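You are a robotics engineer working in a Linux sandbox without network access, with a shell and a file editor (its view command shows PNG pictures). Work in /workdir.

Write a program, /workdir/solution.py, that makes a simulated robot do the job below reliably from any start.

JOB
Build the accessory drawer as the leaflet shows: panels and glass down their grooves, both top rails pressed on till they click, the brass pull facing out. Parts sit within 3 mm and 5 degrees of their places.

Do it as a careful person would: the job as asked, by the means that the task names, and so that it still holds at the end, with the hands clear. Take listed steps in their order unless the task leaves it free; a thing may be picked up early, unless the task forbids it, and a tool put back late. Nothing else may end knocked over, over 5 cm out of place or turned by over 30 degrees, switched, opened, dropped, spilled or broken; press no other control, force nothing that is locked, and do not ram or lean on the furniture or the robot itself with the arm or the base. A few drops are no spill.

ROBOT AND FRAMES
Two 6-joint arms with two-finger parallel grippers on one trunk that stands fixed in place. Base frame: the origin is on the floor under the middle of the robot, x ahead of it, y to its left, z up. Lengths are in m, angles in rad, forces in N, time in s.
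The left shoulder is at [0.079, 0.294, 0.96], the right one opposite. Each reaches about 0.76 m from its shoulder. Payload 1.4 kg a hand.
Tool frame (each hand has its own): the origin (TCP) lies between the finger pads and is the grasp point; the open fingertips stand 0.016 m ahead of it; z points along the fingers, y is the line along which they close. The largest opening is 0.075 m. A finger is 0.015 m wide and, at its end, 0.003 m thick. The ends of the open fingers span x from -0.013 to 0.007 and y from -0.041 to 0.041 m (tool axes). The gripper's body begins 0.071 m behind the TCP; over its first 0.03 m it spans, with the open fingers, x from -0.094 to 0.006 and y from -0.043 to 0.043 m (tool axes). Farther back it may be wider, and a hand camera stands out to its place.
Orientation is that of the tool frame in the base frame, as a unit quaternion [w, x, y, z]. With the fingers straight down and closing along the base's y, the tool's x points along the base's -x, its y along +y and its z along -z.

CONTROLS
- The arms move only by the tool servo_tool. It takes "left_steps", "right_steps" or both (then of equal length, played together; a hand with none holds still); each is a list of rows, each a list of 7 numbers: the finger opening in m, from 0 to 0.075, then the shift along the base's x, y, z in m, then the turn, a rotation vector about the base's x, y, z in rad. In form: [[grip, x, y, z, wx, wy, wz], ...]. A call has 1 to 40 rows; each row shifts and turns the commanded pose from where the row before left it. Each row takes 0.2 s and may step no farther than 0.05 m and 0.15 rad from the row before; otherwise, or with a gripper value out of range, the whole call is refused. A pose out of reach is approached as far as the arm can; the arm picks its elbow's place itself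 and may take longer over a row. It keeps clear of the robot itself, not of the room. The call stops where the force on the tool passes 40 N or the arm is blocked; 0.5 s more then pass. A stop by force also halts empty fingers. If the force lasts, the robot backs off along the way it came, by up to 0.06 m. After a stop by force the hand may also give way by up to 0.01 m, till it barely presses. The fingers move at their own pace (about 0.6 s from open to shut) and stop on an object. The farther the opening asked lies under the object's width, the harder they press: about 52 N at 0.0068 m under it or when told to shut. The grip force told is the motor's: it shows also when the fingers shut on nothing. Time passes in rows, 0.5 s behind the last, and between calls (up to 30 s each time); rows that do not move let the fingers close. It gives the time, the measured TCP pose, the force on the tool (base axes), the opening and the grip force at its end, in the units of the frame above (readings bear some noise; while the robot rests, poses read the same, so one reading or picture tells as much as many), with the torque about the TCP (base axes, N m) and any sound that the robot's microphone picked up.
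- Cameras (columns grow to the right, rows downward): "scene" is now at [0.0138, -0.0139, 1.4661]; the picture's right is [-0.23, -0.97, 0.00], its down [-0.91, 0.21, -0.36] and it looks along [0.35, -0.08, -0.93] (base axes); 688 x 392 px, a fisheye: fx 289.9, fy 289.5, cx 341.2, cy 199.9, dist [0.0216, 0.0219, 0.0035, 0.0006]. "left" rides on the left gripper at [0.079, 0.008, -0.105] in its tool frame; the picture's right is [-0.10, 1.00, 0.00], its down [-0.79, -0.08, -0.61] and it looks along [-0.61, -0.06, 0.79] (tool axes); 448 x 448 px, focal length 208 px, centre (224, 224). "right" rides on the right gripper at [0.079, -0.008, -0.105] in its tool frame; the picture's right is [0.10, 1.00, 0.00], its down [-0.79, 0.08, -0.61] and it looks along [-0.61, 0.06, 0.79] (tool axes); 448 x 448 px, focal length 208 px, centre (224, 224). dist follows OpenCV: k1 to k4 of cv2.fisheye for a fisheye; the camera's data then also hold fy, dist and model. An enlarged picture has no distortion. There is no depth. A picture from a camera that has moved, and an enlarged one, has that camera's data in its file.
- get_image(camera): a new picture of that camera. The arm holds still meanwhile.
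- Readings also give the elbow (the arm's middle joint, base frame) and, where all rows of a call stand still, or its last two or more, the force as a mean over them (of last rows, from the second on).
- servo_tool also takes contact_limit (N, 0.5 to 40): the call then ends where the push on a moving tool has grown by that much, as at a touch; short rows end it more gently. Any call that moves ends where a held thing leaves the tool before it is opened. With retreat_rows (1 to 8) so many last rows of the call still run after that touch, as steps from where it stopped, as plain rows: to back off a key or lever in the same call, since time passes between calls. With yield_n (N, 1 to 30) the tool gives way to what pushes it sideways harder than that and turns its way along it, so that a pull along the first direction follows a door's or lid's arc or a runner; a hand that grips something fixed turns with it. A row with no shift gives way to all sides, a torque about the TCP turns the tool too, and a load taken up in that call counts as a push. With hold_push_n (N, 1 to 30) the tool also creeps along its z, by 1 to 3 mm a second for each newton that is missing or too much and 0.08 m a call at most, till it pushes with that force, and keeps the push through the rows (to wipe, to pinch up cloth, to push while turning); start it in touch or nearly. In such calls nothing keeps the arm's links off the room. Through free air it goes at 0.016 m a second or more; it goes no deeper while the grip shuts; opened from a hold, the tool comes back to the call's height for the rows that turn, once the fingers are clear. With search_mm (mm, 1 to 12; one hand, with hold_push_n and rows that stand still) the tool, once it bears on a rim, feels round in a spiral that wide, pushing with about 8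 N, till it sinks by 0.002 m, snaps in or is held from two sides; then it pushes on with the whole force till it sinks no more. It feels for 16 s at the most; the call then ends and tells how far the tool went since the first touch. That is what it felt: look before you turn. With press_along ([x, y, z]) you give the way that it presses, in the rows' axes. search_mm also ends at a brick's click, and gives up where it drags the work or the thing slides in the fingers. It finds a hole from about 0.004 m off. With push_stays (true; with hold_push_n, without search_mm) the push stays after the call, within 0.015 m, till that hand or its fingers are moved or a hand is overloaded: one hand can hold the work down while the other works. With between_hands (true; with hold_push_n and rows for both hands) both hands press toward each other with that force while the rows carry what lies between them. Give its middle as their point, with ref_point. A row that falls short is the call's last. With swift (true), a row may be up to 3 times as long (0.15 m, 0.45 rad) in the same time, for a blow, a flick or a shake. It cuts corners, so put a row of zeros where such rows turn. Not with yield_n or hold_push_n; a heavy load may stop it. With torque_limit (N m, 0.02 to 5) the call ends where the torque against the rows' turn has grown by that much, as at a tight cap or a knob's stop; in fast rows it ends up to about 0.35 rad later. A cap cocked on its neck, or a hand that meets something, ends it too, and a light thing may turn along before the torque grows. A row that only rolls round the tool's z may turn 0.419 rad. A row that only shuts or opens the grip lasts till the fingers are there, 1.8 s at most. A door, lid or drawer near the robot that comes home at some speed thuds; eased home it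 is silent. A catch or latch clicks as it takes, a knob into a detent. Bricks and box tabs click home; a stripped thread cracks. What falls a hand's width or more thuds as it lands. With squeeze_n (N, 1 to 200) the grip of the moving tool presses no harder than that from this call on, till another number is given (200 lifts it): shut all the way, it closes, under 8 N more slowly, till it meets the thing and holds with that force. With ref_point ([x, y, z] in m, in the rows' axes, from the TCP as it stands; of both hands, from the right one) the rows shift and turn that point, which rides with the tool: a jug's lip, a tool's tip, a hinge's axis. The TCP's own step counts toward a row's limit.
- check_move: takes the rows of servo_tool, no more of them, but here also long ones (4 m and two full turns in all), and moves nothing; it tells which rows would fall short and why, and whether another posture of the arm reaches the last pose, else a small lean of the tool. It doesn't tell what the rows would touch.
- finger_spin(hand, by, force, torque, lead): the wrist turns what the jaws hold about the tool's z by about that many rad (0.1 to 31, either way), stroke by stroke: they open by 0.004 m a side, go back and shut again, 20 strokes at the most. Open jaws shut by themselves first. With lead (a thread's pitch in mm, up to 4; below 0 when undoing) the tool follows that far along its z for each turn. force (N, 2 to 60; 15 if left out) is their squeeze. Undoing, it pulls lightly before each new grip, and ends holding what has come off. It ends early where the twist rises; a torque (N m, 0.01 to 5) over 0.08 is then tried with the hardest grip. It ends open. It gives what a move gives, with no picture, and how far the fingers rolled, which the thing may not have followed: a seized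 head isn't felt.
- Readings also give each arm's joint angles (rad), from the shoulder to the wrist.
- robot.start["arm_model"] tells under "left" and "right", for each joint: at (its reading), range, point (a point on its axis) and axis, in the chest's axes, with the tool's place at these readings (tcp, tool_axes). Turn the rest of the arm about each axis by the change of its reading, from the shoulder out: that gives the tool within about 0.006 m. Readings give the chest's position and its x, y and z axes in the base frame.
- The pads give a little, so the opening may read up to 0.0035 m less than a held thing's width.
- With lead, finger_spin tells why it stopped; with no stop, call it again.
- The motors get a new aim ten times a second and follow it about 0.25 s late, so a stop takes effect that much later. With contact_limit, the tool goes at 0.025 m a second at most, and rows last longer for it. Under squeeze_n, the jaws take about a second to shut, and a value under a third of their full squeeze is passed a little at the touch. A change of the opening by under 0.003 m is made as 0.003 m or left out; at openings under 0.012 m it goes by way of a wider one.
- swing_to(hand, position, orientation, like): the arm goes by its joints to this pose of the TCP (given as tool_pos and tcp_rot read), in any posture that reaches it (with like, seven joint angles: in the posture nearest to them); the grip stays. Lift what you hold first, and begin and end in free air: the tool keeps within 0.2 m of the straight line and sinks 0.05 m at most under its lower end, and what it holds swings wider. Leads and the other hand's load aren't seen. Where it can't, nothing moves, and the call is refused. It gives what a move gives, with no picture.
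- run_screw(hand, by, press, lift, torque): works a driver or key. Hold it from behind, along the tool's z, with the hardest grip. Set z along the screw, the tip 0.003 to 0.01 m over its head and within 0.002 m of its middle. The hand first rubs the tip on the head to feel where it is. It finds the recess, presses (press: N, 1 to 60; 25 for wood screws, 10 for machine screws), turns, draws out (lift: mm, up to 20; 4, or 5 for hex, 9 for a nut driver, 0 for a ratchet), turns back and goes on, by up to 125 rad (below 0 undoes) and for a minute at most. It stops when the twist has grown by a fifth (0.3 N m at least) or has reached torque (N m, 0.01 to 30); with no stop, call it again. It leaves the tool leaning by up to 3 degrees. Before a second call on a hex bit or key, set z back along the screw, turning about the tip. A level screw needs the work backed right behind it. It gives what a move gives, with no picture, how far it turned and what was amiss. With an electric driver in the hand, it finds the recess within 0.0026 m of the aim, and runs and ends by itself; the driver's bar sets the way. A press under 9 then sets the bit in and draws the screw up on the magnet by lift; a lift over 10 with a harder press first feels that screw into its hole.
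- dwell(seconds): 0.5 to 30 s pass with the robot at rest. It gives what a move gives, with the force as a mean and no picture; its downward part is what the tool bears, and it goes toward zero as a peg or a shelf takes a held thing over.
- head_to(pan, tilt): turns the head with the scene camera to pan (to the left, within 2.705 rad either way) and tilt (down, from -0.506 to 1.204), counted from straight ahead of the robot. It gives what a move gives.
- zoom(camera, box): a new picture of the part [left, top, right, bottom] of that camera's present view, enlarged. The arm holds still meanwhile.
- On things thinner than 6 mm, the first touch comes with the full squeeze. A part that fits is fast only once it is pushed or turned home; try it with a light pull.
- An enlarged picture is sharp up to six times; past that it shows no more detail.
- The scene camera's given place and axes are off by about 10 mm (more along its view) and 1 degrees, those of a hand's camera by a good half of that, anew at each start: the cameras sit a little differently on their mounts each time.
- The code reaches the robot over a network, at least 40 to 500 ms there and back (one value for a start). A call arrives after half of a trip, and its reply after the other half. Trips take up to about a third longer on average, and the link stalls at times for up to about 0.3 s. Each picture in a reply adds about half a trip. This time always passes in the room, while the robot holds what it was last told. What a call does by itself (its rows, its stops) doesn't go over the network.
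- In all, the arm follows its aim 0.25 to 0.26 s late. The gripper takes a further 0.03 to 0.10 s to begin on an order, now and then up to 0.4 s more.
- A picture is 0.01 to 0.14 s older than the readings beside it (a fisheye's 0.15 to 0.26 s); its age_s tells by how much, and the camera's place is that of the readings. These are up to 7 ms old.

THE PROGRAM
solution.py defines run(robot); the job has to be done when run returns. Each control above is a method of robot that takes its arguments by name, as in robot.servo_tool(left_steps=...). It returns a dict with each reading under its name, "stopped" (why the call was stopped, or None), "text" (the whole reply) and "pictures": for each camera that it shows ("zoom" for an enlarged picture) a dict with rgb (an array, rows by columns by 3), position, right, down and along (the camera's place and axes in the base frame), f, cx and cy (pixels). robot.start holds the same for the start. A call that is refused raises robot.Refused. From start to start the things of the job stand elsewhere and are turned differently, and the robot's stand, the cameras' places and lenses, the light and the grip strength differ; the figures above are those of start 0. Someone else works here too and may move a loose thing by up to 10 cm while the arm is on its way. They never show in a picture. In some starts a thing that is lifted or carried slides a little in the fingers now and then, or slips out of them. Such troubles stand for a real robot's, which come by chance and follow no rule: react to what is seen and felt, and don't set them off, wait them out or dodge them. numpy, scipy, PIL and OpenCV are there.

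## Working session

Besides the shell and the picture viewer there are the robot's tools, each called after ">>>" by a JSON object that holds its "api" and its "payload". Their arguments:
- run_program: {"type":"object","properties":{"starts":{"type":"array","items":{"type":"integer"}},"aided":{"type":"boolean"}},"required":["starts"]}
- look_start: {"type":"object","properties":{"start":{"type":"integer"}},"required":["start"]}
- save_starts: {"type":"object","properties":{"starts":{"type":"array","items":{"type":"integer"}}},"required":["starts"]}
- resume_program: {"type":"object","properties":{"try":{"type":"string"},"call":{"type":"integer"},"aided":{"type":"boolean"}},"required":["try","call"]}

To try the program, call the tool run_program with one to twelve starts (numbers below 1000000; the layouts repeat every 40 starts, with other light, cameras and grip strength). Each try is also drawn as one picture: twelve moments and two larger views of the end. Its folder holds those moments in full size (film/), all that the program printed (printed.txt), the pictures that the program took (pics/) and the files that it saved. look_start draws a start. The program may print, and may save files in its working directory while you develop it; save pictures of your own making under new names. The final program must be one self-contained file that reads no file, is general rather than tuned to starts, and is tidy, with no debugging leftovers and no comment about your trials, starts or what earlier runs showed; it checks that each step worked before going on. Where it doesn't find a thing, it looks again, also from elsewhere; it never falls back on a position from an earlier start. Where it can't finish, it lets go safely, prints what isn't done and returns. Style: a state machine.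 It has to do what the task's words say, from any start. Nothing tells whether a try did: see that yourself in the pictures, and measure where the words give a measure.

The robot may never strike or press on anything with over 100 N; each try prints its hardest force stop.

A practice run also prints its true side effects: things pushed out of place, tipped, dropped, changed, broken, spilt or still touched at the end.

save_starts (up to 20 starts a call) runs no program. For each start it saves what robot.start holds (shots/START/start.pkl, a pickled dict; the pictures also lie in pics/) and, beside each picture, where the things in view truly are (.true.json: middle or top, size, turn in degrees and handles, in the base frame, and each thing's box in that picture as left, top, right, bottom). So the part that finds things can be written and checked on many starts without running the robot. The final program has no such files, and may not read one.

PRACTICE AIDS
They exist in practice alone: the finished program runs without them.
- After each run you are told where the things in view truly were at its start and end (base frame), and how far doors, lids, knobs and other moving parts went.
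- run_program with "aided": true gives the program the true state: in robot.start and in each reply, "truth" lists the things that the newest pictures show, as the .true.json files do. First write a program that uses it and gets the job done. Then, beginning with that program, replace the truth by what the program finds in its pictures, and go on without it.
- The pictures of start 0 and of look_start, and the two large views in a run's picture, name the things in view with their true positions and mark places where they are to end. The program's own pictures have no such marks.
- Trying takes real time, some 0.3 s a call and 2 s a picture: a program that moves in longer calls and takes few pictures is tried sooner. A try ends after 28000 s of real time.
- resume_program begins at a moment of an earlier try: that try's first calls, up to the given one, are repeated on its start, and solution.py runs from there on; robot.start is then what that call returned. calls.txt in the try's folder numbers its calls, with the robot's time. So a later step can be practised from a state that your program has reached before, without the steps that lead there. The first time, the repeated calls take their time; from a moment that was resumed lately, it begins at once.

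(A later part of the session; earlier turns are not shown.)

```bash
cd /workdir && sed -n 291,531p src/d_world.py
```

```text
            _, support, frame, state = max(results, key=lambda result: result[0])
            frames = [frame] if support < 0.75 else []
        body.expect(*state)
        return support

    def resting_pose(self, part, frames, doubt, views):
        """Fit the part, and slide it along the line of sight until it rests on something; returns its support."""
        support = self.best_pose(part, frames, doubt, views)
        if isinstance(part, Pull) and support < 0.65 and part.colour_suits(views[0]) > 0.7:
            self.best_pose(part, [part.world] + part.tilted(part.world), doubt, views)
        if part.lookalikes():
            support = self.best_pose(part, [part.world] + part.lookalikes(), doubt / 9, views)
        sight = (part.world - views[0].camera.world)[:3, 3]
        steps = np.arange(-25, 15, 0.25)[:, None] * MM * sight / norm(sight)
        gaps = clearance(part.hull + steps[:, None], self.obstacles(part))
        if isinstance(part, Panel):
            sunk = -MM - clearance(part.hull + steps[:, None], [self.table] + self.marks())
            gaps = np.maximum(sunk, gaps - 6 * MM).clip(0)
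        misfit = abs(gaps) + 0.15 * norm(steps)
        part.local = shift(*steps[misfit.argmin()]) @ part.local
        adrift = isinstance(part, Panel) and misfit.min() > 1.5 * MM
        return support * (0.5 if adrift else part.colour_suits(views[0]))

    def observe(self, views, marks, thing=None, doubts=None):
        """Fit the thing, and the hands that took the pictures, against the marks.

        Each has a narrow doubt, and wider ones for when the narrow one explains little.
        Returns how well the thing shows, and how well the marks show to the camera that sees them worst.
        Less is asked of the head, from which the arms hide much.
        """
        cameras = [view.camera for view in views]
        arms = [arm for arm in self.arms if arm.camera in cameras]
        unknowns = {arm.hand: [arm.hand.cov + times * arm.DRIFT for times in (0, 4, 25)] for arm in arms}
        if self.head in cameras:
            unknowns[self.drawer] = self.drawer.DOUBT / 30, self.drawer.DOUBT / 4
        if thing:
            unknowns[thing] = doubts
        starts, results = [body.local for body in unknowns], []
        for wide, enough in enumerate((0.72, 0.6, 0)):
            for (body, choices), start in zip(unknowns.items(), starts):
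                body.expect(start, choices[min(wide, len(choices) - 1)])
            fit = self.fit(views, marks + [thing] * bool(thing and thing not in marks), list(unknowns)).search(0.8 if len(views) > 2 else 0.9)
            by_camera = [fit.support(marks, [view for view in views if view.camera is camera]) + 0.12 * (camera is self.head)
                         for camera in cameras]
            shows = fit.support(thing and [thing]), min(by_camera)
            results.append((fit.support() - 0.04 * wide, shows, [dict(vars(body)) for body in unknowns]))
            _, shows, states = max(results, key=lambda result: result[0])
            if min(shows) > enough:
                break
        for body, state in zip(unknowns, states):
            vars(body).update(state)
        for arm in arms:
            arm.learn() if shows[1] > 0.45 else arm.predict()
        return shows

    # finding things

    def calibrate_hand(self, arm):
        """Find how the hand's camera sits on its mount, from the outline of the fingers."""
        view = View(self.zoom(arm.name, (110, 130, 340, 360)), arm.camera)
        if Fit([view], arm.fingers, [arm.camera], [arm.hand]).search().support() < 0.7:
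            arm.camera.expect(arm.camera.prior, arm.camera.prior_cov)
            return False
        arm.camera.loosen(spread(0.02, 0.1))
        return True

    def find_board(self, views):
        """The board lies level, so it also tells how the head camera sits."""
        self.head.expect(told_pose(views[0].lens), spread(1, [8, 8, 14]))
        plan = Plan(views, BOARD_TOP, self.AREA, 6 * MM)
        mat = tinge(plan.colour, -AMBER), list(product((-410, -370, 370, 410), (-130, 0, 130)))
        for place in plan.find((437.5, 167.5), -AMBER, np.arange(-110, -69) * DEG, 3, *mat):
            self.head.local = self.head.prior
            self.board.expect(flat_pose(*place), spread([0, 0, 2], [20, 20, 0]))
            if Fit(views, [self.board], [self.head, self.board], []).search().support() > 0.52:
                return True
        return False

    def find_drawer(self, views):
        yaw = yaw_of(self.drawer.world)
        plan = Plan(views, BOARD_TOP + 0.01, self.AREA, 5 * MM)
        frames = [flat_pose(*place) for place in plan.find((150, 110), -DARK, yaw + np.arange(-90, 90, 2) * DEG, 4)]
        return self.best_pose(self.drawer, frames + [self.drawer.world], spread([0, 0, 3], [9, 9, 0]), views) > 0.5

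    def tell_front(self):
        """The glass has the narrower grooves."""
        frame = self.drawer.world
        views = [self.close_view(apply(frame, block(x - 15, x + 15, y - 15, y + 15, 0, PIN_TOP) * MM))
                 for x in (-139, 139) for y in (-99, 99)]
        supports = [self.best_pose(self.drawer, [frame @ turn], self.drawer.DOUBT / 80, views) for turn in Part.TURNS]
        self.drawer.local = frame @ Part.TURNS[np.argmax(supports)]
        return np.ptp(supports) > 0.02

    def guesses(self, part, views):
        """Sets of poses in which the part might rest, each with a doubt: as it was or in a seat below, in its rack, elsewhere."""
        last, half = part.world, part.half_lying
        seats = [seat for seat in self.drawer.world @ self.free_seats(part) if norm((seat - last)[:2, 3]) < 0.015]
        if part.found:
            yield [last] + part.tilted(last) + seats, part.doubt
        if seats:
            yield seats, part.guided_doubt()
        if part.rack is not None:
            rack = self.board.world @ part.rack
            yield part.tilted(rack), part.DOUBT
            yield [rack @ shift(along) for along in (0, 0.02, -0.02)], part.DROPPED
        plan = Plan(views, BOARD_TOP + 2 * half[2], self.AREA, 2.5 * MM)
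        standing = [ground.blocks[1:] for ground in (self.board, self.drawer, self.backdrop)]
        others = [other.blocks for other in self.parts if other.found and other is not part]
        plan.blank(views[0].camera.world[:3, 3], np.concatenate(standing + others))
        tint = -DARK if part.shape.tint is None else part.shape.tint
        for place in plan.find(half[:2] / MM, tint, np.arange(0, np.pi, 2 * MM / half[0]), 4, *part.cues(plan)):
            yield part.lying_at(place, last)

    def mere_stripe(self, rail, views):
        """How much speaks against a rail here: edges that run on past its ends, or holes turned aside without a mishap."""
        beyond = [Body(rail.shape, None, rail.world @ shift(2 * end[0])) for end in rail.ends]
        runs_on = max(self.fit(views, [body], [body]).refine().support() for body in beyond)
        return max(runs_on - 0.4, 0) + 0.15 * (abs(rail.world[2, 2]) < 0.75 and not rail.failures)

    def find_part(self, part, views, arm=None):
        """Look closely at each place where the part might be; places where it was sought in vain count less."""
        part.attach(None)
        best = (-np.inf, part.local)
        for rank, (frames, doubt) in enumerate(self.guesses(part, views)):
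            support = self.resting_pose(part, frames, doubt, [self.close_view(apply(frames[0], part.shape.box), arm)])
            if isinstance(part, Rail):
                support -= self.mere_stripe(part, views)
            merit = support - 0.15 * len(part.failures_here()) - 0.04 * rank
            if support > part.SURE and merit > best[0]:
                best = merit, part.local
            if merit > max(part.SURE + 0.1, 0.6) + 0.17 * bool(part.failures):
                break
        part.found, part.local = best[0] > -np.inf, best[1]
        return part.found

    def survey(self):
        """Find the board, the drawer and the panels, which together fix the head camera's place."""
        views = self.overview()
        if not (self.find_board(views) and self.find_drawer(views)):
            return False
        level = [self.drawer] + [part for part in self.to_do if isinstance(part, Panel) and self.find_part(part, views)]
        for thing in level:
            thing.loosen(spread([0, 0, 0.5], [4, 4, 0]))
        fit = self.fit(views, [self.board] + level, [self.head, self.board] + level).refine()
        return fit.support([self.board]) > 0.58 and (self.parts[0].done or self.tell_front())

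    def follow_drawer(self, views):
        drawer, last = self.drawer, self.drawer.local
        if self.best_pose(drawer, [last], drawer.DOUBT, views) > 0.8 or self.find_drawer(views):
            return True
        drawer.local = last
        return False

    def follow_board(self, views):
        self.board.expect(self.board.local, spread([0, 0, 0.2], [1, 1, 0]))
        return self.fit(views, [self.board], [self.board]).refine(1.0).support() > 0.5

    def refresh(self):
        """Follow what has moved, and search for what is missing; returns whether the drawer and the board are seen."""
        views = self.overview()
        if not (self.follow_drawer(views) and self.follow_board(views)):
            return False
        for part in self.to_do:
            self.find_part(part, views)
        return True

    # looking closely

    def marks(self, thing=None):
        """What stands fast, to place the hands by; the thing looked at counts only if it is held."""
        fast = [self.board, self.drawer] + [part for part in self.parts if part.done]
        return [mark for mark in fast if mark is not thing] + [thing] * bool(thing and thing.parent)

    def locate(self, arm):
        """Place the hand by its own picture; returns how well the marks show."""
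        return self.observe(self.hand_views(arm), self.marks())[1]

    def glance(self, arm, thing, doubt):
        """Place the hand and the thing by the hand's own picture; returns how well the thing shows."""
        return self.observe(self.hand_views(arm, thing), self.marks(thing), thing, (doubt, doubt))[0]

    def examine(self, arm, thing):
        """A first look from the hand at the thing that it is to take; returns how well that shows."""
        if thing.parent or isinstance(thing, Panel) and (thing.failures or thing.fallen):
            views = self.hand_views(arm) + [self.close_view(thing.box)]
            shows = self.observe(views, self.marks(thing), thing, (thing.DROPPED / 2, 2 * thing.DROPPED))[0]
            if thing.lookalikes() and not thing.parent:
                shows = self.best_pose(thing, [thing.world] + thing.lookalikes(), thing.DROPPED / 50, views)
            return shows
        if not isinstance(thing, Pull):
            return self.glance(arm, thing, thing.DOUBT / 2)
        whole, close = self.hand_views(arm, thing)
        self.observe([whole], self.marks())
        return self.resting_pose(thing, [thing.world] + thing.tilted(thing.world), thing.DOUBT, [close])

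    def see_load(self, arm):
        """Find how the part lies in the hand; returns how well it and the marks show."""
        part = arm.load
        views = self.hand_views(arm, part) + [self.close_view(np.vstack([part.box, self.drawer.box]))]
        pinched = spread(0.7, 0.6)
        return self.observe(views, self.marks(part), part, [pinched + part.slide_doubt() * k for k in (0.05, 1)])

    def confirm(self, part, arms):
        """Whether the part suits its believed pose better than a reversed or tipped one; each camera judges alone."""
        believed = part.local
        views = [self.close_view(apply(part.world, 1.8 * part.shape.box), arm) for arm in [None] + arms]
        rolls = [0] if part.parent else [0, 20, -20]
        frames = [believed @ turn @ pose(rot_x(roll * DEG)) for roll, turn in product(rolls, Part.TURNS)]
        votes = [sum(self.best_pose(part, [frame], spread(1.5, 2.5), [view]) for view in views) for frame in frames]
        self.best_pose(part, [frames[np.argmax(votes)]], part.DOUBT / 9, views)
        return near(believed, part.local, 6, 3)

    def place_by_load(self, arm, views):
        """A hand sees its own height badly, so it is first put where other cameras see its load."""
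        hand = arm.hand
        seen = self.fit(views, [arm.load], [hand]).search(0.75).support() > 0.6
        hand.expect(hand.local if seen else hand.prior, hand.prior_cov)

    def compare(self, task, watcher, doubt=None):
        """Place the part against its goal, from the head and from a watching hand.

        Without a doubt given, the part is taken to be in its guides. Returns how well all shows.
        """
        part, holder = task.thing, task.thing.parent
        wide = spread(1, 3) + (part.slide_doubt() if holder else 0)
        if doubt is None:
            lifted = to_twist(inv(task.over_goal(0)) @ part.world) * [0, 1, 0, 0, 0, 1]
            part.parent, part.local, doubt = task.base, task.goal @ from_twist(lifted), part.guided_doubt()
        boxes, marks, views = part.end_boxes(), [task.base], []
        if isinstance(part, Pull):
            boxes, marks = [np.vstack(boxes)] + self.glass.end_boxes(), [task.base, self.glass]
            views = [self.close_view(boxes[0], task.arm)]
            task.arm.loosen(spread(0.3, np.sqrt(doubt[5, 5]) / MM))
        views += [self.close_view(np.vstack(boxes))] + [self.close_view(box, watcher) for box in boxes]
        if isinstance(part, Pull) and part.parent is task.arm.hand and watcher is not task.arm:
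            self.place_by_load(task.arm, views[1:3])
        shows = self.observe(views, marks, part, (doubt, wide))
        part.attach(holder)
        return min(shows)
```

```bash
cd /workdir && cat src/g_job.py
```

```text
# ---------------------------------------------------------------- the state machine

class Job:
    """Each state is a method that returns the next state, or None at the end."""
    STEADY = spread(0.4, 0.8)
    ARRIVED = spread(0.8, 3)
    PATIENCE = 8

    def __init__(self, robot):
        self.robot = robot
        self.world = World(robot)
        self.mover = Mover(self.world)
        self.planner = Planner(self.world)
        self.task = self.watcher = self.offset = self.allowance = None
        self.troubles = self.misses = 0
        self.head_angles = cycle([(0, 1.06), (-0.15, 1.0), (0.1, 1.1)])

    def run(self):
        state = self.wake
        while state is not None:
            try:
                state = state()
            except (Trouble, self.robot.Refused) as trouble:
                print('%s: %s' % (state.__name__, trouble))
                self.troubles += 1
                state = self.recover if self.troubles < 2 * self.PATIENCE else None
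        left = [part.name for part in self.world.to_do]
        print('Not done: %s.' % ', '.join(left) if left else 'The drawer is built.')

    # looking and deciding

    def wake(self):
        """Calibrate the hands' cameras, if need be against other backgrounds."""
        for arm in self.world.arms:
            for roll in (0, 0.8, -0.8, 1.4, 0):
                calibrated = self.world.calibrate_hand(arm)
                if calibrated:
                    break
                self.mover.travel_to(arm, arm.rest_angles + [0, 0, 0, 0, 0, roll])
            if not calibrated:
                print('The fingers of the %s hand do not show clearly to its camera.' % arm.name)
            self.mover.park(arm)
        return self.survey

    def survey(self):
        for pan, tilt in islice(self.head_angles, 3):
            self.world.update(self.robot.head_to(pan=pan, tilt=tilt))
            if self.world.survey():
                return self.look_round
        print('The work board and the drawer floor were not found.')
        return None

    def look_round(self):
        self.mover.park_both(self.watcher or self.world.arms[0])
        self.task = None
        if self.troubles >= self.PATIENCE or not self.world.to_do:
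            return None
        if not self.world.refresh():
            self.troubles += 1
            return self.survey
        return self.plan if self.world.to_do[0].found else self.search

    def search(self):
        """Look over the table with the hands' cameras for a part that the head does not see."""
        world, part = self.world, self.world.to_do[0]
        for arm in world.arms:
            for y, heading in ((0.5, 30), (0.25, 0), (0.0, -30)):
                turn = tool_turn(arm.side * heading * DEG + 0.5 * np.sin(2 * self.troubles), -10 * DEG)
                self.mover.travel(arm, pose(turn, (0.47, arm.side * y, BOARD_TOP + 0.17)))
                views = world.hand_views(arm)
                world.observe(views, world.marks())
                if world.find_part(part, views, arm):
                    return self.plan
            self.mover.park(arm)
        raise Trouble('the %s is not to be seen' % part.name)

    def plan(self):
        self.task, part = self.planner.next_transfer(), self.world.to_do[0]
        if self.task is None:
            part.failures.append(Transfer(part, None, self.planner.grasps[part], 0))
            raise Trouble('no hand can bring the %s to its place' % part.name)
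        return self.approach

    # taking hold

    def approach(self):
        task, arm, thing = self.task, self.task.arm, self.task.thing
        if not task.giver:
            self.mover.park(self.world.other(arm))
        arm.grip = task.opening
        self.mover.travel(arm, task.over_thing(thing.DEPTH + 0.04))
        shows = self.world.glance(arm, thing, thing.guided_doubt()) if task.resumed else self.world.examine(arm, thing)
        if shows < 0.45:
            raise Trouble('the %s is not where it was seen' % thing.name)
        if task.giver or near(task.origin, thing.world, 4 if thing.fallen else 8 + 4 * min(self.troubles, 2), 12):
            self.mover.straight(arm, task.over_thing(thing.DEPTH + 0.04))
            return self.straddle if task.opening == WIDEST else self.descend
        self.troubles += 0.5
        return self.plan

    def descend(self):
        task, arm, thing = self.task, self.task.arm, self.task.thing
        for height in (thing.DEPTH + 0.012, 0.001, 0, 0):
            self.mover.straight(arm, task.over_thing(height))
            if self.world.glance(arm, thing, thing.doubt / 16) < 0.35 and height > thing.DEPTH:
                raise Trouble('the %s has moved' % thing.name)
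            if near(task.over_thing(0), arm.hand.world, 3, (1 if height else 2.5) + 120 * thing.DEPTH):
                return self.grasp
        if not near(task.over_thing(0), arm.hand.world, 5, 6.5):
            raise Trouble('the fingers do not get round the %s' % thing.name)
        self.mover.relax(arm)
        return self.grasp

    def straddle(self):
        """Bring the fingers down over a lying panel, which they barely span."""
        task, arm, panel = self.task, self.task.arm, self.task.thing
        lined_up, tips = False, np.array([[0, 0, 0.016]])
        clear = (abs(apply(task.take, tips)[0, 1]) + panel.shape.half[1] + 0.007) / abs(task.take[1, 2])
        for _ in range(12):
            self.mover.straight(arm, task.over_thing(-2.5 * MM if lined_up else clear), 0.04)
            if self.world.glance(arm, panel, panel.doubt / 16) < 0.35:
                raise Trouble('the %s has moved' % panel.name)
            offset = inv(task.over_thing(0)) @ arm.hand.world
            _, aside, deeper = (apply(offset, tips) - tips)[0]
            if deeper > -0.7 * MM and abs(aside) < 2.5 * MM:
                return self.grasp
            if lined_up and abs(aside) > 2 * MM:
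                self.mover.relax(arm)
            lined_up = abs(aside) < (2 if lined_up else 0.8) * MM and offset[1, 1] > np.cos(3 * DEG)
        raise Trouble('the fingers do not get round the %s' % panel.name)

    def push(self):
        task = self.task
        self.mover.straight(task.arm, task.over_goal(0) @ inv(task.origin) @ task.thing.world @ task.hold, 0.03)
        task.thing.local = task.over_goal(0)
        return self.release

    def grasp(self):
        task, arm, thing = self.task, self.task.arm, self.task.thing
        if isinstance(task, Push):
            return self.push
        self.mover.set_grip(arm, 0)
        if not task.gripped:
            raise Trouble('the fingers did not shut squarely on the %s' % thing.name)
        if thing is self.world.drawer:
            return self.drag
        slip = to_twist(inv(arm.hand.world) @ task.over_thing(0)) * [0, 1, 0, 1, 0, 1]
        thing.parent, thing.local, arm.load = arm.hand, from_twist(slip) @ inv(task.hold), thing
        if task.giver:
            task.giver.arm.load = None
            self.mover.let_go(task.giver.arm, task.giver.opening, along_fingers=True)
            self.mover.park(task.giver.arm)
        return self.watch if task.resumed else self.lift

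    def offer(self):
        """Hold the part out to the other hand, which is to take it with a better grasp."""
        arm, part = self.task.arm, self.task.thing
        if part.overturned:
            part.local, part.overturned = part.local @ HALF_ROLL, False
        for tool, task in islice(self.planner.handovers(self.task), 6 * self.task.setbacks, 60, 2):
            if self.mover.can_travel(arm, tool):
                self.mover.travel(arm, tool)
                self.mover.straight(arm, tool)
                self.check_load()
                self.task = task
                return self.approach
        raise Trouble('the %s cannot be handed over' % part.name)

    def drag(self):
        """Slide the drawer along its path, correcting each step by where it has got to."""
        world, arm, drawer = self.world, self.task.arm, self.world.drawer
        for step, frame in enumerate(world.board.world @ np.r_[self.task.goal[1:], self.task.goal[-1:]]):
            before = arm.hand.world
            self.mover.straight(arm, frame @ inv(drawer.world) @ before, 0.04)
            turn = yaw_of(arm.hand.world @ inv(before))
            drawer.local = flat_pose(*arm.hand.world[:2, 3], turn) @ inv(flat_pose(*before[:2, 3], 0)) @ drawer.local
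            lost = step % 2 and world.best_pose(drawer, [drawer.local], drawer.DOUBT, [world.close_view(drawer.box)]) < 0.45
            if lost or not near(arm.aim, arm.tool, 25, 70):
                raise Trouble('the drawer does not follow the hand')
        return self.release

    def check_load(self):
        part_shows, marks_show = self.world.see_load(self.task.arm)
        if not self.task.gripped or part_shows < 0.3:
            raise Trouble('the %s does not show in the hand' % self.task.thing.name)
        if marks_show < 0.45:
            raise Trouble('the drawer is not where it was seen')

    def lift(self):
        self.mover.lift_clear(self.task.arm)
        self.check_load()
        self.mover.draw_in(self.task.arm)
        return self.carry

    # setting down

    def move_over_goal(self, height, aside=(0, 0)):
        self.mover.straight(self.task.arm, self.task.over_goal(height) @ shift(*aside) @ inv(self.task.thing.local), 0.04)

    def measure(self, doubt=None):
        """Find how far the part's ends are from the goal."""
        task, part = self.task, self.task.thing
        if self.world.compare(task, self.watcher, doubt) < 0.55:
            self.world.locate(self.watcher)
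            if self.world.compare(task, self.watcher, self.ARRIVED) < 0.45:
                raise Trouble('the %s or its place is not where it should be' % part.name)
        self.offset = part.offset_from(task.over_goal(0))

    def carry(self):
        task = self.task
        if not task.base:
            return self.offer
        self.mover.travel(task.arm, task.over_goal(task.entry + 0.032) @ inv(task.thing.local))
        self.check_load()
        return self.watch if task.entry else self.lay_down

    def lay_down(self):
        for height in (0.008, 0.0):
            self.move_over_goal(height)
        return self.release

    def watch(self):
        """Bring the free hand's camera to where it sees the part go in."""
        self.watcher, free = self.task.arm, self.world.other(self.task.arm)
        free.grip = WIDEST
        for tool in self.planner.lookouts(self.task):
            if self.mover.can_travel(free, tool):
                self.watcher = free
                self.task.lookouts.append(tool)
                self.mover.travel(free, tool)
                self.world.locate(free)
                break
        self.misses = 0
        self.allowance = np.zeros(2)
        return self.tell_way_round if isinstance(self.task.thing, Pull) else self.align

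    def tell_way_round(self):
        task, part = self.task, self.task.thing
        self.measure(self.ARRIVED)
        believed = part.local
        self.world.confirm(part, [task.arm, self.watcher])
        if near(believed, part.local, 90, 10):
            return self.align
        task.origin = task.origin @ HALF_TURN
        self.troubles += 1
        return self.put_back

    def align(self):
        task, part = self.task, self.task.thing
        for attempt in range(12):
            doubt = self.STEADY if attempt else self.ARRIVED
            self.measure(None if task.entered else doubt)
            gaps = self.offset[:, 2] - task.entry
            if task.entered:
                return self.lower
            roll = to_twist(inv(task.over_goal(0)) @ part.world)[0]
            sideways = abs(self.offset[:, :2] - self.allowance) / part.PLAY
            error = max(sideways.max(), np.ptp(gaps) / (1.5 * MM), abs(roll) / DEG)
            if error < 1 + attempt / 8 and gaps.max() < 0.008:
                return self.enter
            self.move_over_goal(task.entry + (0.0045 if error < 4 else 0.009), self.allowance)
        raise Trouble('the %s cannot be held over its place' % part.name)

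    def enter(self):
        """Go down into the guides; after a miss, allow for the way in which the part strayed."""
        task = self.task
        for _ in range(3):
            self.mover.rise(task.arm, task.entry - task.thing.MOUTH - 0.005 - self.offset[:, 2].mean(), 0.03)
            self.measure(2 * self.STEADY)
            if task.entered:
                return self.lower
            if self.offset[:, 2].max() > task.entry - 0.0012:
                break
        self.misses += 1
        if self.misses > 4:
            raise Trouble('the %s does not go in' % task.thing.name)
        self.allowance = (self.allowance - 0.7 * self.offset[:, :2].mean(0)).clip(-1.5 * MM, 1.5 * MM)
        self.mover.relax(task.arm)
        self.mover.rise(task.arm, task.entry + 0.008 - self.offset[:, 2].min())
        return self.align

    def lower(self):
        clicks = self.task.thing.CLICKS
        for enough in (0.0012, 0.0012, 0.0018):
            if self.offset[:, 2].max() < (0.003 if clicks else enough):
                break
            self.mover.rise(self.task.arm, -self.offset[:, 2].mean() - 0.004, 0.04)
            self.measure()
        if not self.task.entered:
            raise Trouble('the %s has left its guides' % self.task.thing.name)
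        return self.press if clicks else self.release

    def press(self):
        """Press harder and harder until it clicks, or until the arm can do no more."""
        with suppress(Trouble):
            for force in range(10, 31, 4):
                if not self.world.clicks:
                    self.mover.press(self.task.arm, force)
        self.mover.relax(self.task.arm)
        return self.release

    def release(self):
        self.mover.let_go(self.task.arm, self.task.opening)
        if self.task.base is self.world.drawer:
            return self.check
        self.troubles += 0.5
        return self.look_round

    def check(self):
        """A part that is right down is held in place by its guides; a rail that got there without a click is upside down."""
        part = self.task.thing
        part.local = self.task.over_goal(self.offset[:, 2].min())
        self.measure()
        if not self.task.entered or abs(self.offset[:, 2]).max() > part.FLUSH:
            raise Trouble('the %s does not sit in its place' % part.name)
        if isinstance(part, Pull) and not self.world.confirm(part, [self.task.arm, self.watcher]):
            raise Trouble('the %s sits askew or the wrong way round' % part.name)
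        if part.CLICKS and not self.world.clicks:
            part.overturned = self.offset[:, 2].mean() < 0.7 * MM
            raise Trouble('the %s has not clicked home' % part.name)
        part.parent, part.local, part.done = self.world.drawer, self.task.goal, True
        self.troubles = self.world.clicks = 0
        return self.look_round

    # when something went wrong

    def recover(self):
        task = self.task
        if task and task.giver and task.giver.arm.load:
            self.task = task.giver
            self.mover.let_go(task.arm, task.opening, along_fingers=True)
            return self.recover
        if task and task.arm.load and not self.world.clicks:
            task.setbacks += 1
            self.mover.set_grip(task.arm, 0)
            if task.arm.opening > task.width / 4 and task.setbacks < 7:
                return {5: self.put_back if task.can_turn_back else self.put_down, 6: self.put_down}.get(task.setbacks, self.regain)
        if task and task not in task.thing.failures:
            task.thing.failures.append(task)
        if task and (task.arm.load or not task.arm.parked):
            opening = max(task.opening, task.arm.opening + 0.01 * (task.arm.grip == 0))
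            self.mover.let_go(task.arm, opening, task.along_fingers and not task.arm.load)
        return self.look_round

    def regain(self):
        """With the part still in the hand: get clear, look again, and go on or take it back."""
        task, arm = self.task, self.task.arm
        self.mover.relax(arm)
        if clearance(arm.load.hull, self.world.obstacles(arm.hand)) < 0.015:
            self.mover.lift_clear(arm)
        self.mover.park(self.world.other(arm))
        self.world.follow_drawer(self.world.overview())
        self.check_load()
        if task.can_turn_back and (task.setbacks > 2 or np.isinf(arm.strain(task.over_goal(task.entry) @ inv(arm.load.local)))):
            task.turn_back(self.world.board)
        return self.carry

    def put_back(self):
        """Set the part down where it came from."""
        task = self.task
        task.turn_back(self.world.board)
        self.mover.park(self.world.other(task.arm))
        self.mover.travel(task.arm, task.over_goal(0.04) @ inv(task.thing.local))
        return self.lay_down

    def put_down(self):
        """With no way back, lower the part onto whatever is under it."""
        arm, drops = self.task.arm, np.arange(0, 0.4, 0.002)
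        free = clearance(apply(arm.hand.world, arm.laden_hull) - drops[:, None, None] * [0, 0, 1], self.world.obstacles(arm.hand))
        self.mover.rise(arm, -drops[(free < 0).argmax()], 0.04)
        return self.release


def run(robot):
    Job(robot).run()
```

```bash
cd /workdir && cat src/f_plan.py
```

```text
# ---------------------------------------------------------------- planning

def pinches():
    """Tool poses with the fingertips at the origin, and a cost for how they lean."""
    return [(spot(0, 0, 6 * abs(np.sin(lean * DEG)), flip) @ pose(tool_turn(0, lean * DEG)) @ spot(0, 0, -16),
             (lean / 25) ** 2) for lean, flip in product(range(-28, 50, 7), (0, 180))]


class Grasps:
    """Tool poses in a thing's frame: as the fingers come to it, and once they have shut on it."""
    SPAN = {Panel: 60, Rail: 90, Pull: 15}
    STYLES = {  # height of the fingertips in mm, roll and skew against the part in degrees, cost
        Panel: [(6, 0, 0, 0)],
        Rail: [(-4.2, 0, 0, 0), (-1, 0, 0, 3), (2.3, 0, 0, 10), (-4.2, 0, 25, 6), (-4.2, 0, -25, 6)],
        Pull: [(-2.5, 0, 0, 0), (-1, 0, 0, 0.5), (-1, -5, 0, 2), (1, -5, 0, 5)]}

    def __init__(self, *rows):
        self.take, self.hold, self.width, gape, self.cost = map(np.array, zip(*rows))
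        self.opening = self.width + gape

    def like(self, frame, task):
        """Which grasps, on a thing in this pose, turn the hand much as in that transfer."""
        return ((frame @ self.take) * (task.origin @ task.take))[:, :3, :3].sum((1, 2)) > 1 + 2 * np.cos(18 * DEG)

    @classmethod
    def from_above(cls, part):
        span, (length, width, height) = cls.SPAN[type(part)], 2 * part.shape.half
        gape = 0.024 if isinstance(part, Panel) else 0.015
        for tool, cost in pinches():
            for along, (tips, roll, skew, extra) in product(range(-span, span + 1, 15), cls.STYLES[type(part)]):
                yield (spot(along, 0, tips, skew) @ pose(rot_x(roll * DEG)) @ tool, spot(along, 0, tips) @ tool,
                       width, gape, cost + extra + (along / min(35, 0.7 * span)) ** 2)
            for along in (0, 30, -30) * isinstance(part, Rail):
                on_its_side = pose(rot_x(-90 * DEG)) @ spot(along, 0, 0) @ tool
                yield on_its_side, on_its_side, height, gape, cost + 8 + abs(along) / 30
        for roll, heading in product(range(0, 360, 6), (90, -90) * isinstance(part, Pull)):
            endwise = pose(rot_x(roll * DEG) @ tool_turn(heading * DEG, 0)) @ spot(0, 0, -12)
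            yield endwise, endwise, length, gape, 8

    @staticmethod
    def across(panel):
        """From a face, with the fingers on the two long edges, or one of them in the glass's notch."""
        length, thickness, height = panel.shape.half / MM
        alongs = [0] + [way * along for along in np.arange(35, length - 9, 12) for way in (1, -1)]
        depths = [(6, 0), (2.5, 1), (-0.3, 3), (-1.6, 5)]
        for (tool, cost), face, along, (under, extra) in product(pinches(), (90, -90), alongs, depths):
            cut = NOTCH * (panel.shape.clear and not along)
            hold = spot(0, 0, -cut / 2) @ pose(rot_x(face * DEG)) @ spot(along, 0, -thickness - under) @ tool
            yield hold @ spot(0, 0, -1.5), hold, (2 * height - cut) * MM, 0.012, cost + extra + (along / 60) ** 2

    @staticmethod
    def behind(panel, way):
        """With the fingers at one end, to push the panel along its length."""
        length, thickness, _ = panel.shape.half / MM
        for (tool, cost), face, tips in product(pinches(), (90, -90), (-4, 0.5)):
            take, hold = (pose(rot_x(face * DEG)) @ spot(-way * (length + gap), 0, tips - thickness) @ tool for gap in (24, 8))
            yield take, hold, 0.03, 0, cost

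    @staticmethod
    def at_rim(part, sides, alongs=(0,)):
        """By the faces, from the edges that lie so many degrees round from the top one."""
        for (tool, cost), side, along in product(pinches(), sides, alongs):
            hold = pose(rot_y(side * DEG)) @ shift(along, 0, part.shape.half[0 if side % 180 else 2] - part.DEPTH) @ tool
            yield hold, hold, 2 * part.shape.half[1], 0.028, cost + (along / 0.06) ** 2

    @staticmethod
    def on_drawer(with_back):
        places = [(spot(x, y, 60, yaw), 0.022) for x in (-139, 139) for y in (-99, 99) for yaw in (0, 90)]
        places += [(spot(x, 99, 60), 0.008) for x in (-70, 0, 70)] * with_back
        for (place, width), (tool, cost) in product(places, pinches()):
            yield place @ tool, place @ tool, width, 0.02, cost


class Transfer:
    """One hand takes a thing with one grasp to a goal on the drawer or on the board, or else to the other hand."""

    def __init__(self, thing, arm, grasps, index, base=None, goal=None, entry=0.0):
        self.thing, self.arm, self.index, self.base, self.goal, self.entry = thing, arm, index, base, goal, entry
        self.origin = thing.world
        self.along_fingers = thing.fallen or thing.parent is not None
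        self.setbacks, self.lookouts, self.giver = 0, [], None
        self.take, self.hold = grasps.take[index], grasps.hold[index]
        self.width, self.opening = grasps.width[index], min(grasps.opening[index], WIDEST)
        self.resumed = entry > 0 and self.entered

    def over_thing(self, height):
        return drawn_back(self.thing.world @ self.take, height, self.along_fingers)

    def over_goal(self, height):
        return raised(self.base.world @ self.goal, height)

    @property
    def can_turn_back(self):
        return self.base is not None and (self.giver is None or self.thing.rack is not None)

    def turn_back(self, board):
        """Make the part's rack, or the place that it came from, the goal."""
        self.base, self.goal, self.entry = board, self.thing.rack, RACK_TOP * MM
        if self.goal is None:
            self.goal, self.entry = inv(board.world) @ self.origin, 0.0

    @property
    def entered(self):
        return self.base is not None and self.thing.in_guides(self.over_goal(0), self.entry)

    @property
    def gripped(self):
        return max(self.width - 3.5 * MM, self.width / 4) < self.arm.opening < self.width + 1.5 * MM


class Push(Transfer):
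    """The fingers shove the thing to its goal without shutting on it."""


class Planner:
    """Chooses hands, grasps and places from what the arms can reach."""
    EXTRA_MOVE, HOPELESS = 5.0, 60.0
    WALLS = Shape([block(-150, 150, -110, 110, 0, POST_TOP + 12)])

    def __init__(self, world):
        self.world = world
        self.grasps = {part: Grasps(*Grasps.from_above(part)) for part in world.parts}
        self.picks = {}
        self.drags = 0

    def crowding(self, arm, tools, openings, obstacles):
        """A cost that grows as the gripper nears the obstacles."""
        cost = np.zeros(len(tools))
        for opening in np.unique(openings):
            hull, same = arm.hull(opening), openings == opening
            free = clearance(apply(tools[same], hull), obstacles, 0.08 * np.maximum(-hull[:, 2] - 0.01, 0), 0.02)
            tips = np.vstack([hull[hull[:, 2] > 0] + np.array([x, y, 0]) * MM for x in (-5, 5) for y in (-3, 3)])
            tight = clearance(apply(tools[same], tips), obstacles, 0, 0.01) < -2 * MM
            cramped = (0.03 - clearance(apply(tools[same], hull), [self.world.trunk], 0, 0.03)) / 0.005
            cost[same] = np.where(free > -0.5 * MM, 2.0 * tight + cramped ** 2 + np.maximum(1.5 - free / MM, 0), np.inf)
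        return cost

    def access_costs(self, part, arm, frame, holds, *apart, grasps=None):
        """Cost of having the hand at each of these grasps while the part rests in this pose."""
        grasps, tools = grasps or self.grasps[part], frame @ holds
        cost = arm.strain(tools) + np.minimum(arm.strain(drawn_back(tools, 0.04, part.fallen)), 30) / 2
        usable = np.isfinite(cost)
        others = self.world.obstacles(part, *apart)
        cost[usable] += self.crowding(arm, tools[usable], grasps.opening[usable], others + [Body(part.shape, None, frame)])
        cost[usable] += self.crowding(arm, tools[usable], grasps.width[usable], others)
        return cost

    @staticmethod
    def discouragement(part, arm, grasps):
        """What grasps cost more because such ones failed where the part now lies."""
        return 3 * sum(grasps.like(part.world, task) for task in part.failures_here() if task.arm is arm) ** 2

    def pick_costs(self, part, arm, *apart):
        """Cost of taking the part where it lies, with each grasp."""
        if (part, arm, apart) not in self.picks:
            grasps = self.grasps[part]
            access = self.access_costs(part, arm, part.world, grasps.take, *apart) if part.found else 0
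            self.picks[part, arm, apart] = grasps.cost + access + self.discouragement(part, arm, grasps)
        return self.picks[part, arm, apart]

    def least_pick(self, part, *apart):
        return min(self.pick_costs(part, arm, *apart).min(initial=self.HOPELESS) for arm in self.world.arms)

    def hindered(self, part, drawers):
        """For each pose of the drawer, whether its walls would be in the way of all good grasps on the part."""
        grasps, drawer = self.grasps[part], self.world.drawer
        limit = self.least_pick(part, drawer) + self.EXTRA_MOVE
        hands = np.array([apply(part.world @ grasps.take[k], arm.hull(grasps.opening[k])[::5]) for arm in self.world.arms
                          for k in np.flatnonzero(self.pick_costs(part, arm, drawer) < limit)] or [part.hull])
        walls = [[Body(self.WALLS, None, frame)] for frame in drawers]
        return np.array([clearance(part.hull, wall, 0, 0.1) < 0.09 and clearance(hands, wall).max() < 0.008 for wall in walls])

    def teeters(self, part):
        """Whether the part hangs over the board's edge, from where it may topple."""
        board = self.world.board
        return isinstance(part, Pull) and (abs(inv(board.world) @ part.world)[:2, 3] > board.shape.half[:2]).any()

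    def seat_costs(self, part, arm, seat, drawers):
        """Cost of each grasp for setting the part into this seat, for each pose of the drawer."""
        world, grasps = self.world, self.grasps[part]
        around = [Body(world.drawer.shape), Body(part.shape, None, seat)]
        around += [Body(other.shape, None, place) for other in world.parts[:world.parts.index(part)] for place in other.seats]
        usable = np.isfinite(self.crowding(arm, seat @ grasps.hold, grasps.opening, around))
        tools = drawers[:, None] @ (seat @ grasps.hold[usable])
        cost = np.full((len(drawers), len(usable)), np.inf)
        cost[:, usable] = arm.strain(tools) + arm.strain(raised(tools, part.ENTRY + 0.016))
        return cost + 2 * np.maximum(grasps.cost - 3, 0)

    def effort(self, part, seat, drawers):
        """Least cost of seating the part, at once or after a change of grasp, for each pose of the drawer."""
        best = np.full(len(drawers), self.HOPELESS)
        for arm, turn in product(self.world.arms, part.TURNS):
            picks = self.grasps[part].cost if part.fallen else self.pick_costs(part, arm, self.world.drawer)
            if np.isfinite(picks).any():
                seats = self.seat_costs(part, arm, seat @ turn, drawers)
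                best = np.minimum(best, (picks + seats).min(1))
                if not isinstance(part, Panel):
                    best = np.minimum(best, picks.min() + self.EXTRA_MOVE + (self.grasps[part].cost + seats).min(1))
        return best

    def shared_efforts(self, part, drawers):
        """For each free seat that the part may take, the effort for it and for its twin."""
        seats = self.world.free_seats(part)
        twins = [other for other in self.world.to_do if other.seats is part.seats and other is not part]
        return np.array([self.effort(part, seat, drawers) + sum(self.effort(twin, rest, drawers) for twin in twins)
                         for seat, rest in zip(seats, seats[::-1])])

    def to_seat(self, part, seats):
        """The cheapest transfer of the part to one of these seats, after its cost."""
        drawer, best = self.world.drawer, (np.inf, None)
        for arm, seat in product(self.world.arms, seats):
            cost = self.pick_costs(part, arm) + self.seat_costs(part, arm, seat, drawer.world[None])[0]
            if cost.min() < best[0]:
                best = cost.min(), Transfer(part, arm, self.grasps[part], cost.argmin(), drawer, seat, part.ENTRY)
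        return best

    def free_places(self, part):
        """Level poses on the board at which the part would lie clear of everything."""
        world, half = self.world, part.shape.half
        places = np.array([spot(side * x, y, 0, yaw) for side in (-1, 1) for x in range(230, 420, 30)
                           for y in range(-135, 136, 30) for yaw in range(0, 360, 30)])
        length, width = half[:2] / MM + [12, 22]
        outline = points_along([((-length, y, 4), (length, y, 4)) for y in np.linspace(-width, width, 13)], 5)[0]
        spots = abs(apply(places, outline))
        places = places[(spots[..., 0].min(1) > 0.195) & (spots.max(1) < [0.45, 0.18, 1]).all(1)]
        return places[clearance(apply(world.board.world @ places, outline), world.obstacles(part)) > 0]

    def to_board(self, part, seats, drawer):
        """The best transfer to a free place from which the part is easy to seat, after its cost."""
        world, grasps, best = self.world, self.grasps[part], (np.inf, None)
        places = self.free_places(part)
        frames = world.board.world @ places
        uprights = frames @ part.resting(part.RESTS[0][0])
        for arm in world.arms:
            later = grasps.cost + np.min([self.seat_costs(part, arm, seat @ turn, drawer[None])[0]
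                                          for seat, turn in product(seats, part.TURNS)], 0).clip(0, 20)
            onward = (later + arm.strain(uprights[:, None] @ grasps.hold)).min(1) + norm((uprights - part.world)[:, :3, 3])
            for roll, extra, *righting in part.RESTS + (part.SIDE_RESTS if part.world[2, 2] < 0.5 else []):
                picks, goals = self.pick_costs(part, arm) + extra + self.EXTRA_MOVE, places @ part.resting(roll)
                turning = [frames @ part.resting(stage) for stage in righting]
                rough = onward + (picks + arm.strain((world.board.world @ goals)[:, None] @ grasps.hold)).min(1)
                rough += sum((arm.strain(stage[:, None] @ grasps.hold) for stage in turning), np.zeros(1)).min(-1)
                for k in np.argsort(rough)[:min(8, np.isfinite(rough).sum())]:
                    now = picks + self.access_costs(part, arm, world.board.world @ goals[k], grasps.hold)
                    cost = now.min() + (later + self.access_costs(part, arm, uprights[k], grasps.hold)).min()
                    cost += np.min(sum(self.access_costs(part, arm, stage[k], grasps.hold) for stage in turning))
                    if cost < best[0]:
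                        best = cost, Transfer(part, arm, grasps, now.argmin(), world.board, goals[k])
        return best

    def cheapest(self, kind, part, grasps, costs_for, *goal):
        """The cheapest transfer of this kind for either hand, after its cost; grasps that failed here cost more."""
        options = []
        for arm in self.world.arms:
            cost = grasps.cost + costs_for(arm) + self.discouragement(part, arm, grasps)
            options.append((cost.min(), kind(part, arm, grasps, cost.argmin(), *goal)))
        return min(options, key=lambda option: option[0])

    def pick_up(self, panel):
        """Ways to take up a lying panel, or to push it out to where the fingers have room, each after its cost."""
        world, alongs = self.world, np.linspace(-1, 1, 7) * (panel.shape.half[0] - 0.015)
        anyhow = Grasps(*Grasps.across(panel), *Grasps.at_rim(panel, (90, -90)), *Grasps.at_rim(panel, (0, 180), alongs))

        def access(grasps, frame):
            return lambda arm: self.access_costs(panel, arm, frame, grasps.take, grasps=grasps)

        yield self.cheapest(Transfer, panel, anyhow, access(anyhow, panel.world))
        for way in (1, -1):
            behind = Grasps(*Grasps.behind(panel, way))
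            for distance in np.arange(0.02, 0.11, 0.015):
                frame = panel.world @ shift(way * distance)
                goal = inv(world.board.world) @ frame
                gaps = clearance(apply(np.array([frame, panel.world]), panel.shape.hull), world.obstacles(panel))
                if gaps[0] < min(gaps[1], 0) - 3 * MM or not -0.08 < goal[1, 3] < 0.11:
                    break
                later = min((anyhow.cost + access(anyhow, frame)(arm)).min() for arm in world.arms)
                cost, push = self.cheapest(Push, panel, behind, lambda arm: sum(access(behind, at)(arm) for at in (panel.world, frame)) / 2,
                                           world.board, goal)
                yield cost + later + self.EXTRA_MOVE + 20 * distance, push

    def turn_over(self, rail):
        """The transfer that takes a rail near one end, for the other hand to take it from the other face."""
        world, grasps = self.world, Grasps(*Grasps.at_rim(rail, (0,), (0.06, -0.06)))

        def costs_for(arm):
            onward = min(self.seat_costs(rail, world.other(arm), seat @ turn, world.drawer.world[None]).min()
                         for seat, turn in product(world.free_seats(rail), rail.TURNS))
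            return self.access_costs(rail, arm, rail.world, grasps.take, grasps=grasps) + min(onward, 2 * self.EXTRA_MOVE)

        cost, transfer = self.cheapest(Transfer, rail, grasps, costs_for)
        return transfer if np.isfinite(cost) else None

    def next_holds(self, held):
        """Transfers with which the free hand could go on with a held part, each after its cost."""
        world, part, arm = self.world, held.thing, self.world.other(held.arm)
        grasps, options = self.grasps[part], []
        for seat, turn in product(world.free_seats(part), part.TURNS):
            cost = grasps.cost + self.seat_costs(part, arm, seat @ turn, world.drawer.world[None])[0]
            options += [(cost[k], Transfer(part, arm, grasps, k, world.drawer, seat @ turn, part.ENTRY)) for k in np.argsort(cost)[:25]]
        if not held.giver:
            ends = Grasps(*Grasps.at_rim(part, (90, -90)))
            options += [(cost + 2 * self.EXTRA_MOVE, Transfer(part, arm, ends, k)) for k, cost in enumerate(ends.cost)]
        return [(cost, task) for cost, task in options if cost < self.HOPELESS
                and clearance(apply(task.over_thing(0), arm.hull(task.opening)), held.arm.bodies[:4]) > 0.015]

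    def handovers(self, held):
        """Poses in which to hold the part out, each with the other hand's transfer, the best first."""
        world, part, giver, taker = self.world, held.thing, held.arm, self.world.other(held.arm)
        angles = list(product(range(0, 360, 20), range(-60, 61, 20), range(0, 360, 20)))
        turns = np.array([pose(turn) for turn in Rotation.from_euler('ZYX', angles, degrees=True).as_matrix()])
        frames = np.concatenate([shift(*place) @ turns for place in product((0.36, 0.44, 0.52), (-0.08, 0, 0.08), (0.94, 1.01))])
        frames = frames[giver.strain(frames @ inv(part.local)) < 4]
        gives, options = frames @ inv(part.local), self.next_holds(held)
        effort = giver.strain(gives) + 10 * norm((frames - world.board.world)[:, :3, 3])
        costs = np.array([cost + effort + taker.strain(frames @ task.take) + taker.strain(frames @ task.take @ shift(z=-0.07))
                          for cost, task in options]).ravel()
        for index in np.argsort(costs)[:min(400, np.isfinite(costs).sum())]:
            task, k = options[index // len(frames)][1], index % len(frames)
            tools = {giver: gives[k], taker: frames[k] @ task.take @ shift(z=-0.035)}
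            giving, taking = (arm.posed(arm.solve(tool)) for arm, tool in tools.items())
            points = np.vstack([body.hull for body in giving[:4] + giving[5:] + taking[:4] + taking[5:]] + [apply(frames[k], part.shape.hull)])
            if (all(arm.elbow_is_out(tool) for arm, tool in tools.items()) and clearance(points, world.obstacles(part)) > 0.04
                    and clearance(np.vstack([body.hull for body in taking]), giving) > 0.025):
                task.giver = held
                yield gives[k], task

    def drawer_paths(self):
        """Ways to slide the drawer between the racks and to turn it there, in the board's frame."""
        start = inv(self.world.board.world) @ self.world.drawer.world
        for y, way in product((25, 0, -25, -50), (1, -1)):
            middle = spot(0, y, 0, yaw_of(start) / DEG)
            shares = np.linspace(0, 1, int(norm((middle - start)[:3, 3]) / 0.015) + 2)
            yield np.array([between(start, middle, share) for share in shares]
                           + [middle @ spot(0, 0, 0, way * turn) for turn in range(6, 181, 6)])

    def best_drawer_path(self, loose, hemmed_in):
        """The path after which the rest of the job is easiest, and the loose parts in its way."""
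        world, best = self.world, (np.inf, None, [])
        paths = list(self.drawer_paths())
        firsts = {id(part.seats): part for part in world.to_do[::-1]}.values()
        efforts = sum(self.shared_efforts(part, world.board.world @ np.concatenate(paths)).min(0) for part in firsts)
        outline = Shape([block(-158, 158, -118, 118, 4, 5)]).hull
        for path, effort in zip(paths, np.split(efforts, np.cumsum([len(path) for path in paths]))):
            spots, steps = apply(world.board.world @ path, outline), np.arange(len(path))
            free = clearance(spots, world.obstacles(world.drawer, *loose))
            blocked = np.cumsum(free < min(free[0], 0)) > 0
            met = [(np.cumsum(clearance(spots, [part]) < 0.005) * steps > 0)
                   | self.hindered(part, world.board.world @ path) | self.teeters(part) for part in loose]
            clearing = sum(hit * (self.EXTRA_MOVE + self.least_pick(part) - self.least_pick(part, world.drawer))
                           for part, hit in zip(loose, met))
            clearing += 600 * (0.1 - clearance(spots, hemmed_in, 0, 0.1)) + 100 * (0.04 - clearance(spots, [world.trunk], 0, 0.04))
            slight = np.array([near(path[0], frame, 5, 10) for frame in path])
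            moving = (steps > 0) * (self.EXTRA_MOVE * 2 ** max(self.drags - 3, 0) + self.HOPELESS * slight) + 0.15 * steps
            cost = np.where(blocked, np.inf, effort + clearing + moving)
            end = cost.argmin()
            if cost[end] < best[0]:
                best = cost[end], path[:end + 1], [part for part, hit in zip(loose, met) if hit[end]]
        return best[1:]

    def drag_along(self, path):
        """The transfer that takes the drawer farthest along the path."""
        world, options = self.world, []
        grasps = Grasps(*Grasps.on_drawer(world.parts[0].done))
        for arm in world.arms:
            tools = (world.board.world @ path)[:, None] @ grasps.hold
            strain = np.maximum.accumulate(arm.strain(tools) + arm.strain(raised(tools, 0.05)) / 2)
            usable = np.flatnonzero(strain[1] < 6)
            usable = usable[np.isfinite(self.crowding(arm, tools[0, usable], grasps.opening[usable], world.obstacles()))]
            failed = sum((grasps.like(world.drawer.world, task) for task in world.drawer.failures), 0 * grasps.cost)
            for k in usable:
                free = clearance(apply(tools[:, k], arm.hull(grasps.opening[k])), world.obstacles(world.drawer))
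                count = np.cumprod((strain[:, k] < 6) & (free > min(0.012, free[0] - MM))).sum()
                if count > 1:
                    cost = grasps.cost[k] + 3 * failed[k] ** 2 + strain[count - 1, k] - count + self.EXTRA_MOVE * (count < len(path))
                    options.append((cost, Transfer(world.drawer, arm, grasps, k, world.board, path[:count])))
        return min(options, key=lambda option: option[0])[1] if options else None

    def make_room(self, *hemmed_in):
        """A transfer after which the drawer stands better or can be moved, or None."""
        loose = [part for part in self.world.to_do if part.found and not isinstance(part, Panel) and len(part.failures) < 3]
        path, in_the_way = self.best_drawer_path(loose, hemmed_in)
        while in_the_way:
            part = in_the_way[0]
            transfer = self.to_board(part, part.seats, self.world.board.world @ path[-1])[1]
            if transfer:
                return transfer
            loose.remove(part)
            path, in_the_way = self.best_drawer_path(loose, hemmed_in)
        self.drags += len(path) > 1
        return self.drag_along(path) if len(path) > 1 else None

    def next_transfer(self):
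        """What to move next, or None if there is no way."""
        world, self.picks = self.world, {}
        part, drawer = world.to_do[0], world.drawer.world
        if part.overturned:
            return self.turn_over(part)
        for seat, turn in product(world.free_seats(part), part.TURNS):
            if part.in_guides(drawer @ seat @ turn, part.ENTRY):
                return self.to_seat(part, [seat @ turn])[1]
        efforts = self.shared_efforts(part, drawer[None])[:, 0]
        if part is world.parts[0] or max(efforts.min(), self.least_pick(part) * (not part.fallen)) > 2 * self.EXTRA_MOVE:
            transfer = self.make_room()
            if transfer:
                return transfer
        seat = world.free_seats(part)[efforts.argmin()]
        options = [self.to_seat(part, seat @ part.TURNS)]
        if options[0][0] > self.EXTRA_MOVE and not isinstance(part, Panel):
            options.append(self.to_board(part, [seat], drawer))
        if options[0][0] > (4 * self.EXTRA_MOVE if part.fallen else self.HOPELESS) and isinstance(part, Panel):
            options += self.pick_up(part)
        return min(options, key=lambda option: option[0])[1] or self.make_room(part)

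    def lookouts(self, transfer):
        """Poses from which the free hand sees the part's ends meet their guides, the best first."""
        world, worker, part = self.world, transfer.arm, transfer.thing
        arm, head = world.other(worker), world.head.world[:3, 3]
        frames = [transfer.over_goal(height) for height in (transfer.entry, 0, transfer.entry + 0.05)]
        busy = [worker.posed(worker.within_reach(frame @ transfer.hold)) for frame in frames]
        ends = apply(frames[0], part.ends)
        around = np.vstack([block(-15, 15, -15, 15, -35, 25) * MM + end for end in ends])

        def sight(eye, bodies):
            rays = (ends - eye) / norm(ends - eye)[:, None]
            seen = ~ray_hits(eye, ends, np.concatenate([body.planes for body in bodies]), 1.0, -0.008)
            return seen[:, None, None] * (np.eye(3) - rays[:, :, None] * rays[:, None])

        options = []
        for heading, dip, distance, aside, roll in product(range(0, 360, 15), (12, 22, 32, 42, 52),
                                                           (0.25, 0.3, 0.37, 0.45, 0.55), (0, 20, -20), (0, 60, -60)):
            way = tool_turn(heading * DEG, (90 - dip) * DEG)[:, 2]
            turn = rot(roll * DEG * way) @ tool_turn((heading + aside) * DEG, (75 - dip) * DEG)
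            eye = ends.mean(0) - distance * way
            tool = pose(turn, eye - turn @ arm.camera.local[:3, 3])
            strain, seen = arm.strain(tool), apply(inv(tool @ arm.camera.local), ends)
            if strain < 3 and (abs(seen[:, :2]) < 0.9 * seen[:, 2:]).all() and arm.elbow_is_out(tool):
                bodies = arm.posed(arm.solve(tool))
                sights = sight(head, busy[0] + bodies) + sight(eye, busy[0] + bodies[2:4]) * 0.5 / distance + 0.05 * np.eye(3)
                broadside = abs(frames[0][:2, 1] @ rot_z(heading * DEG)[:2, 0])
                blur = np.sqrt(np.trace(inv(sights), axis1=1, axis2=2)).sum()
                awkward = 0.1 * strain + (distance < 0.3) + 0.5 * bool(aside) + bool(roll)
                behind_arm = ray_hits(eye, around, np.concatenate([link.planes for link in bodies[4:6]])).mean()
                used = sum(near(tool, other, 30, 90) for other in transfer.lookouts)
                end_on = np.interp(broadside, (0, 0.4, 0.8, 1), (4, 0.6, 0, 0.3))
                options.append((blur + end_on + awkward + 15 * behind_arm + 3 * used, tool, bodies))
        others = sum(busy, worker.bodies) + [Body(part.shape, None, frame) for frame in frames] + world.obstacles()
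        cramped = []
        for _, tool, bodies in sorted(options, key=lambda option: option[0]):
            free = clearance(np.vstack([body.hull for body in bodies[:4] + bodies[5:]]), others)
            if free > 0.045:
                yield tool
            elif free > 0.03:
                cramped.append(tool)
        yield from cramped
```

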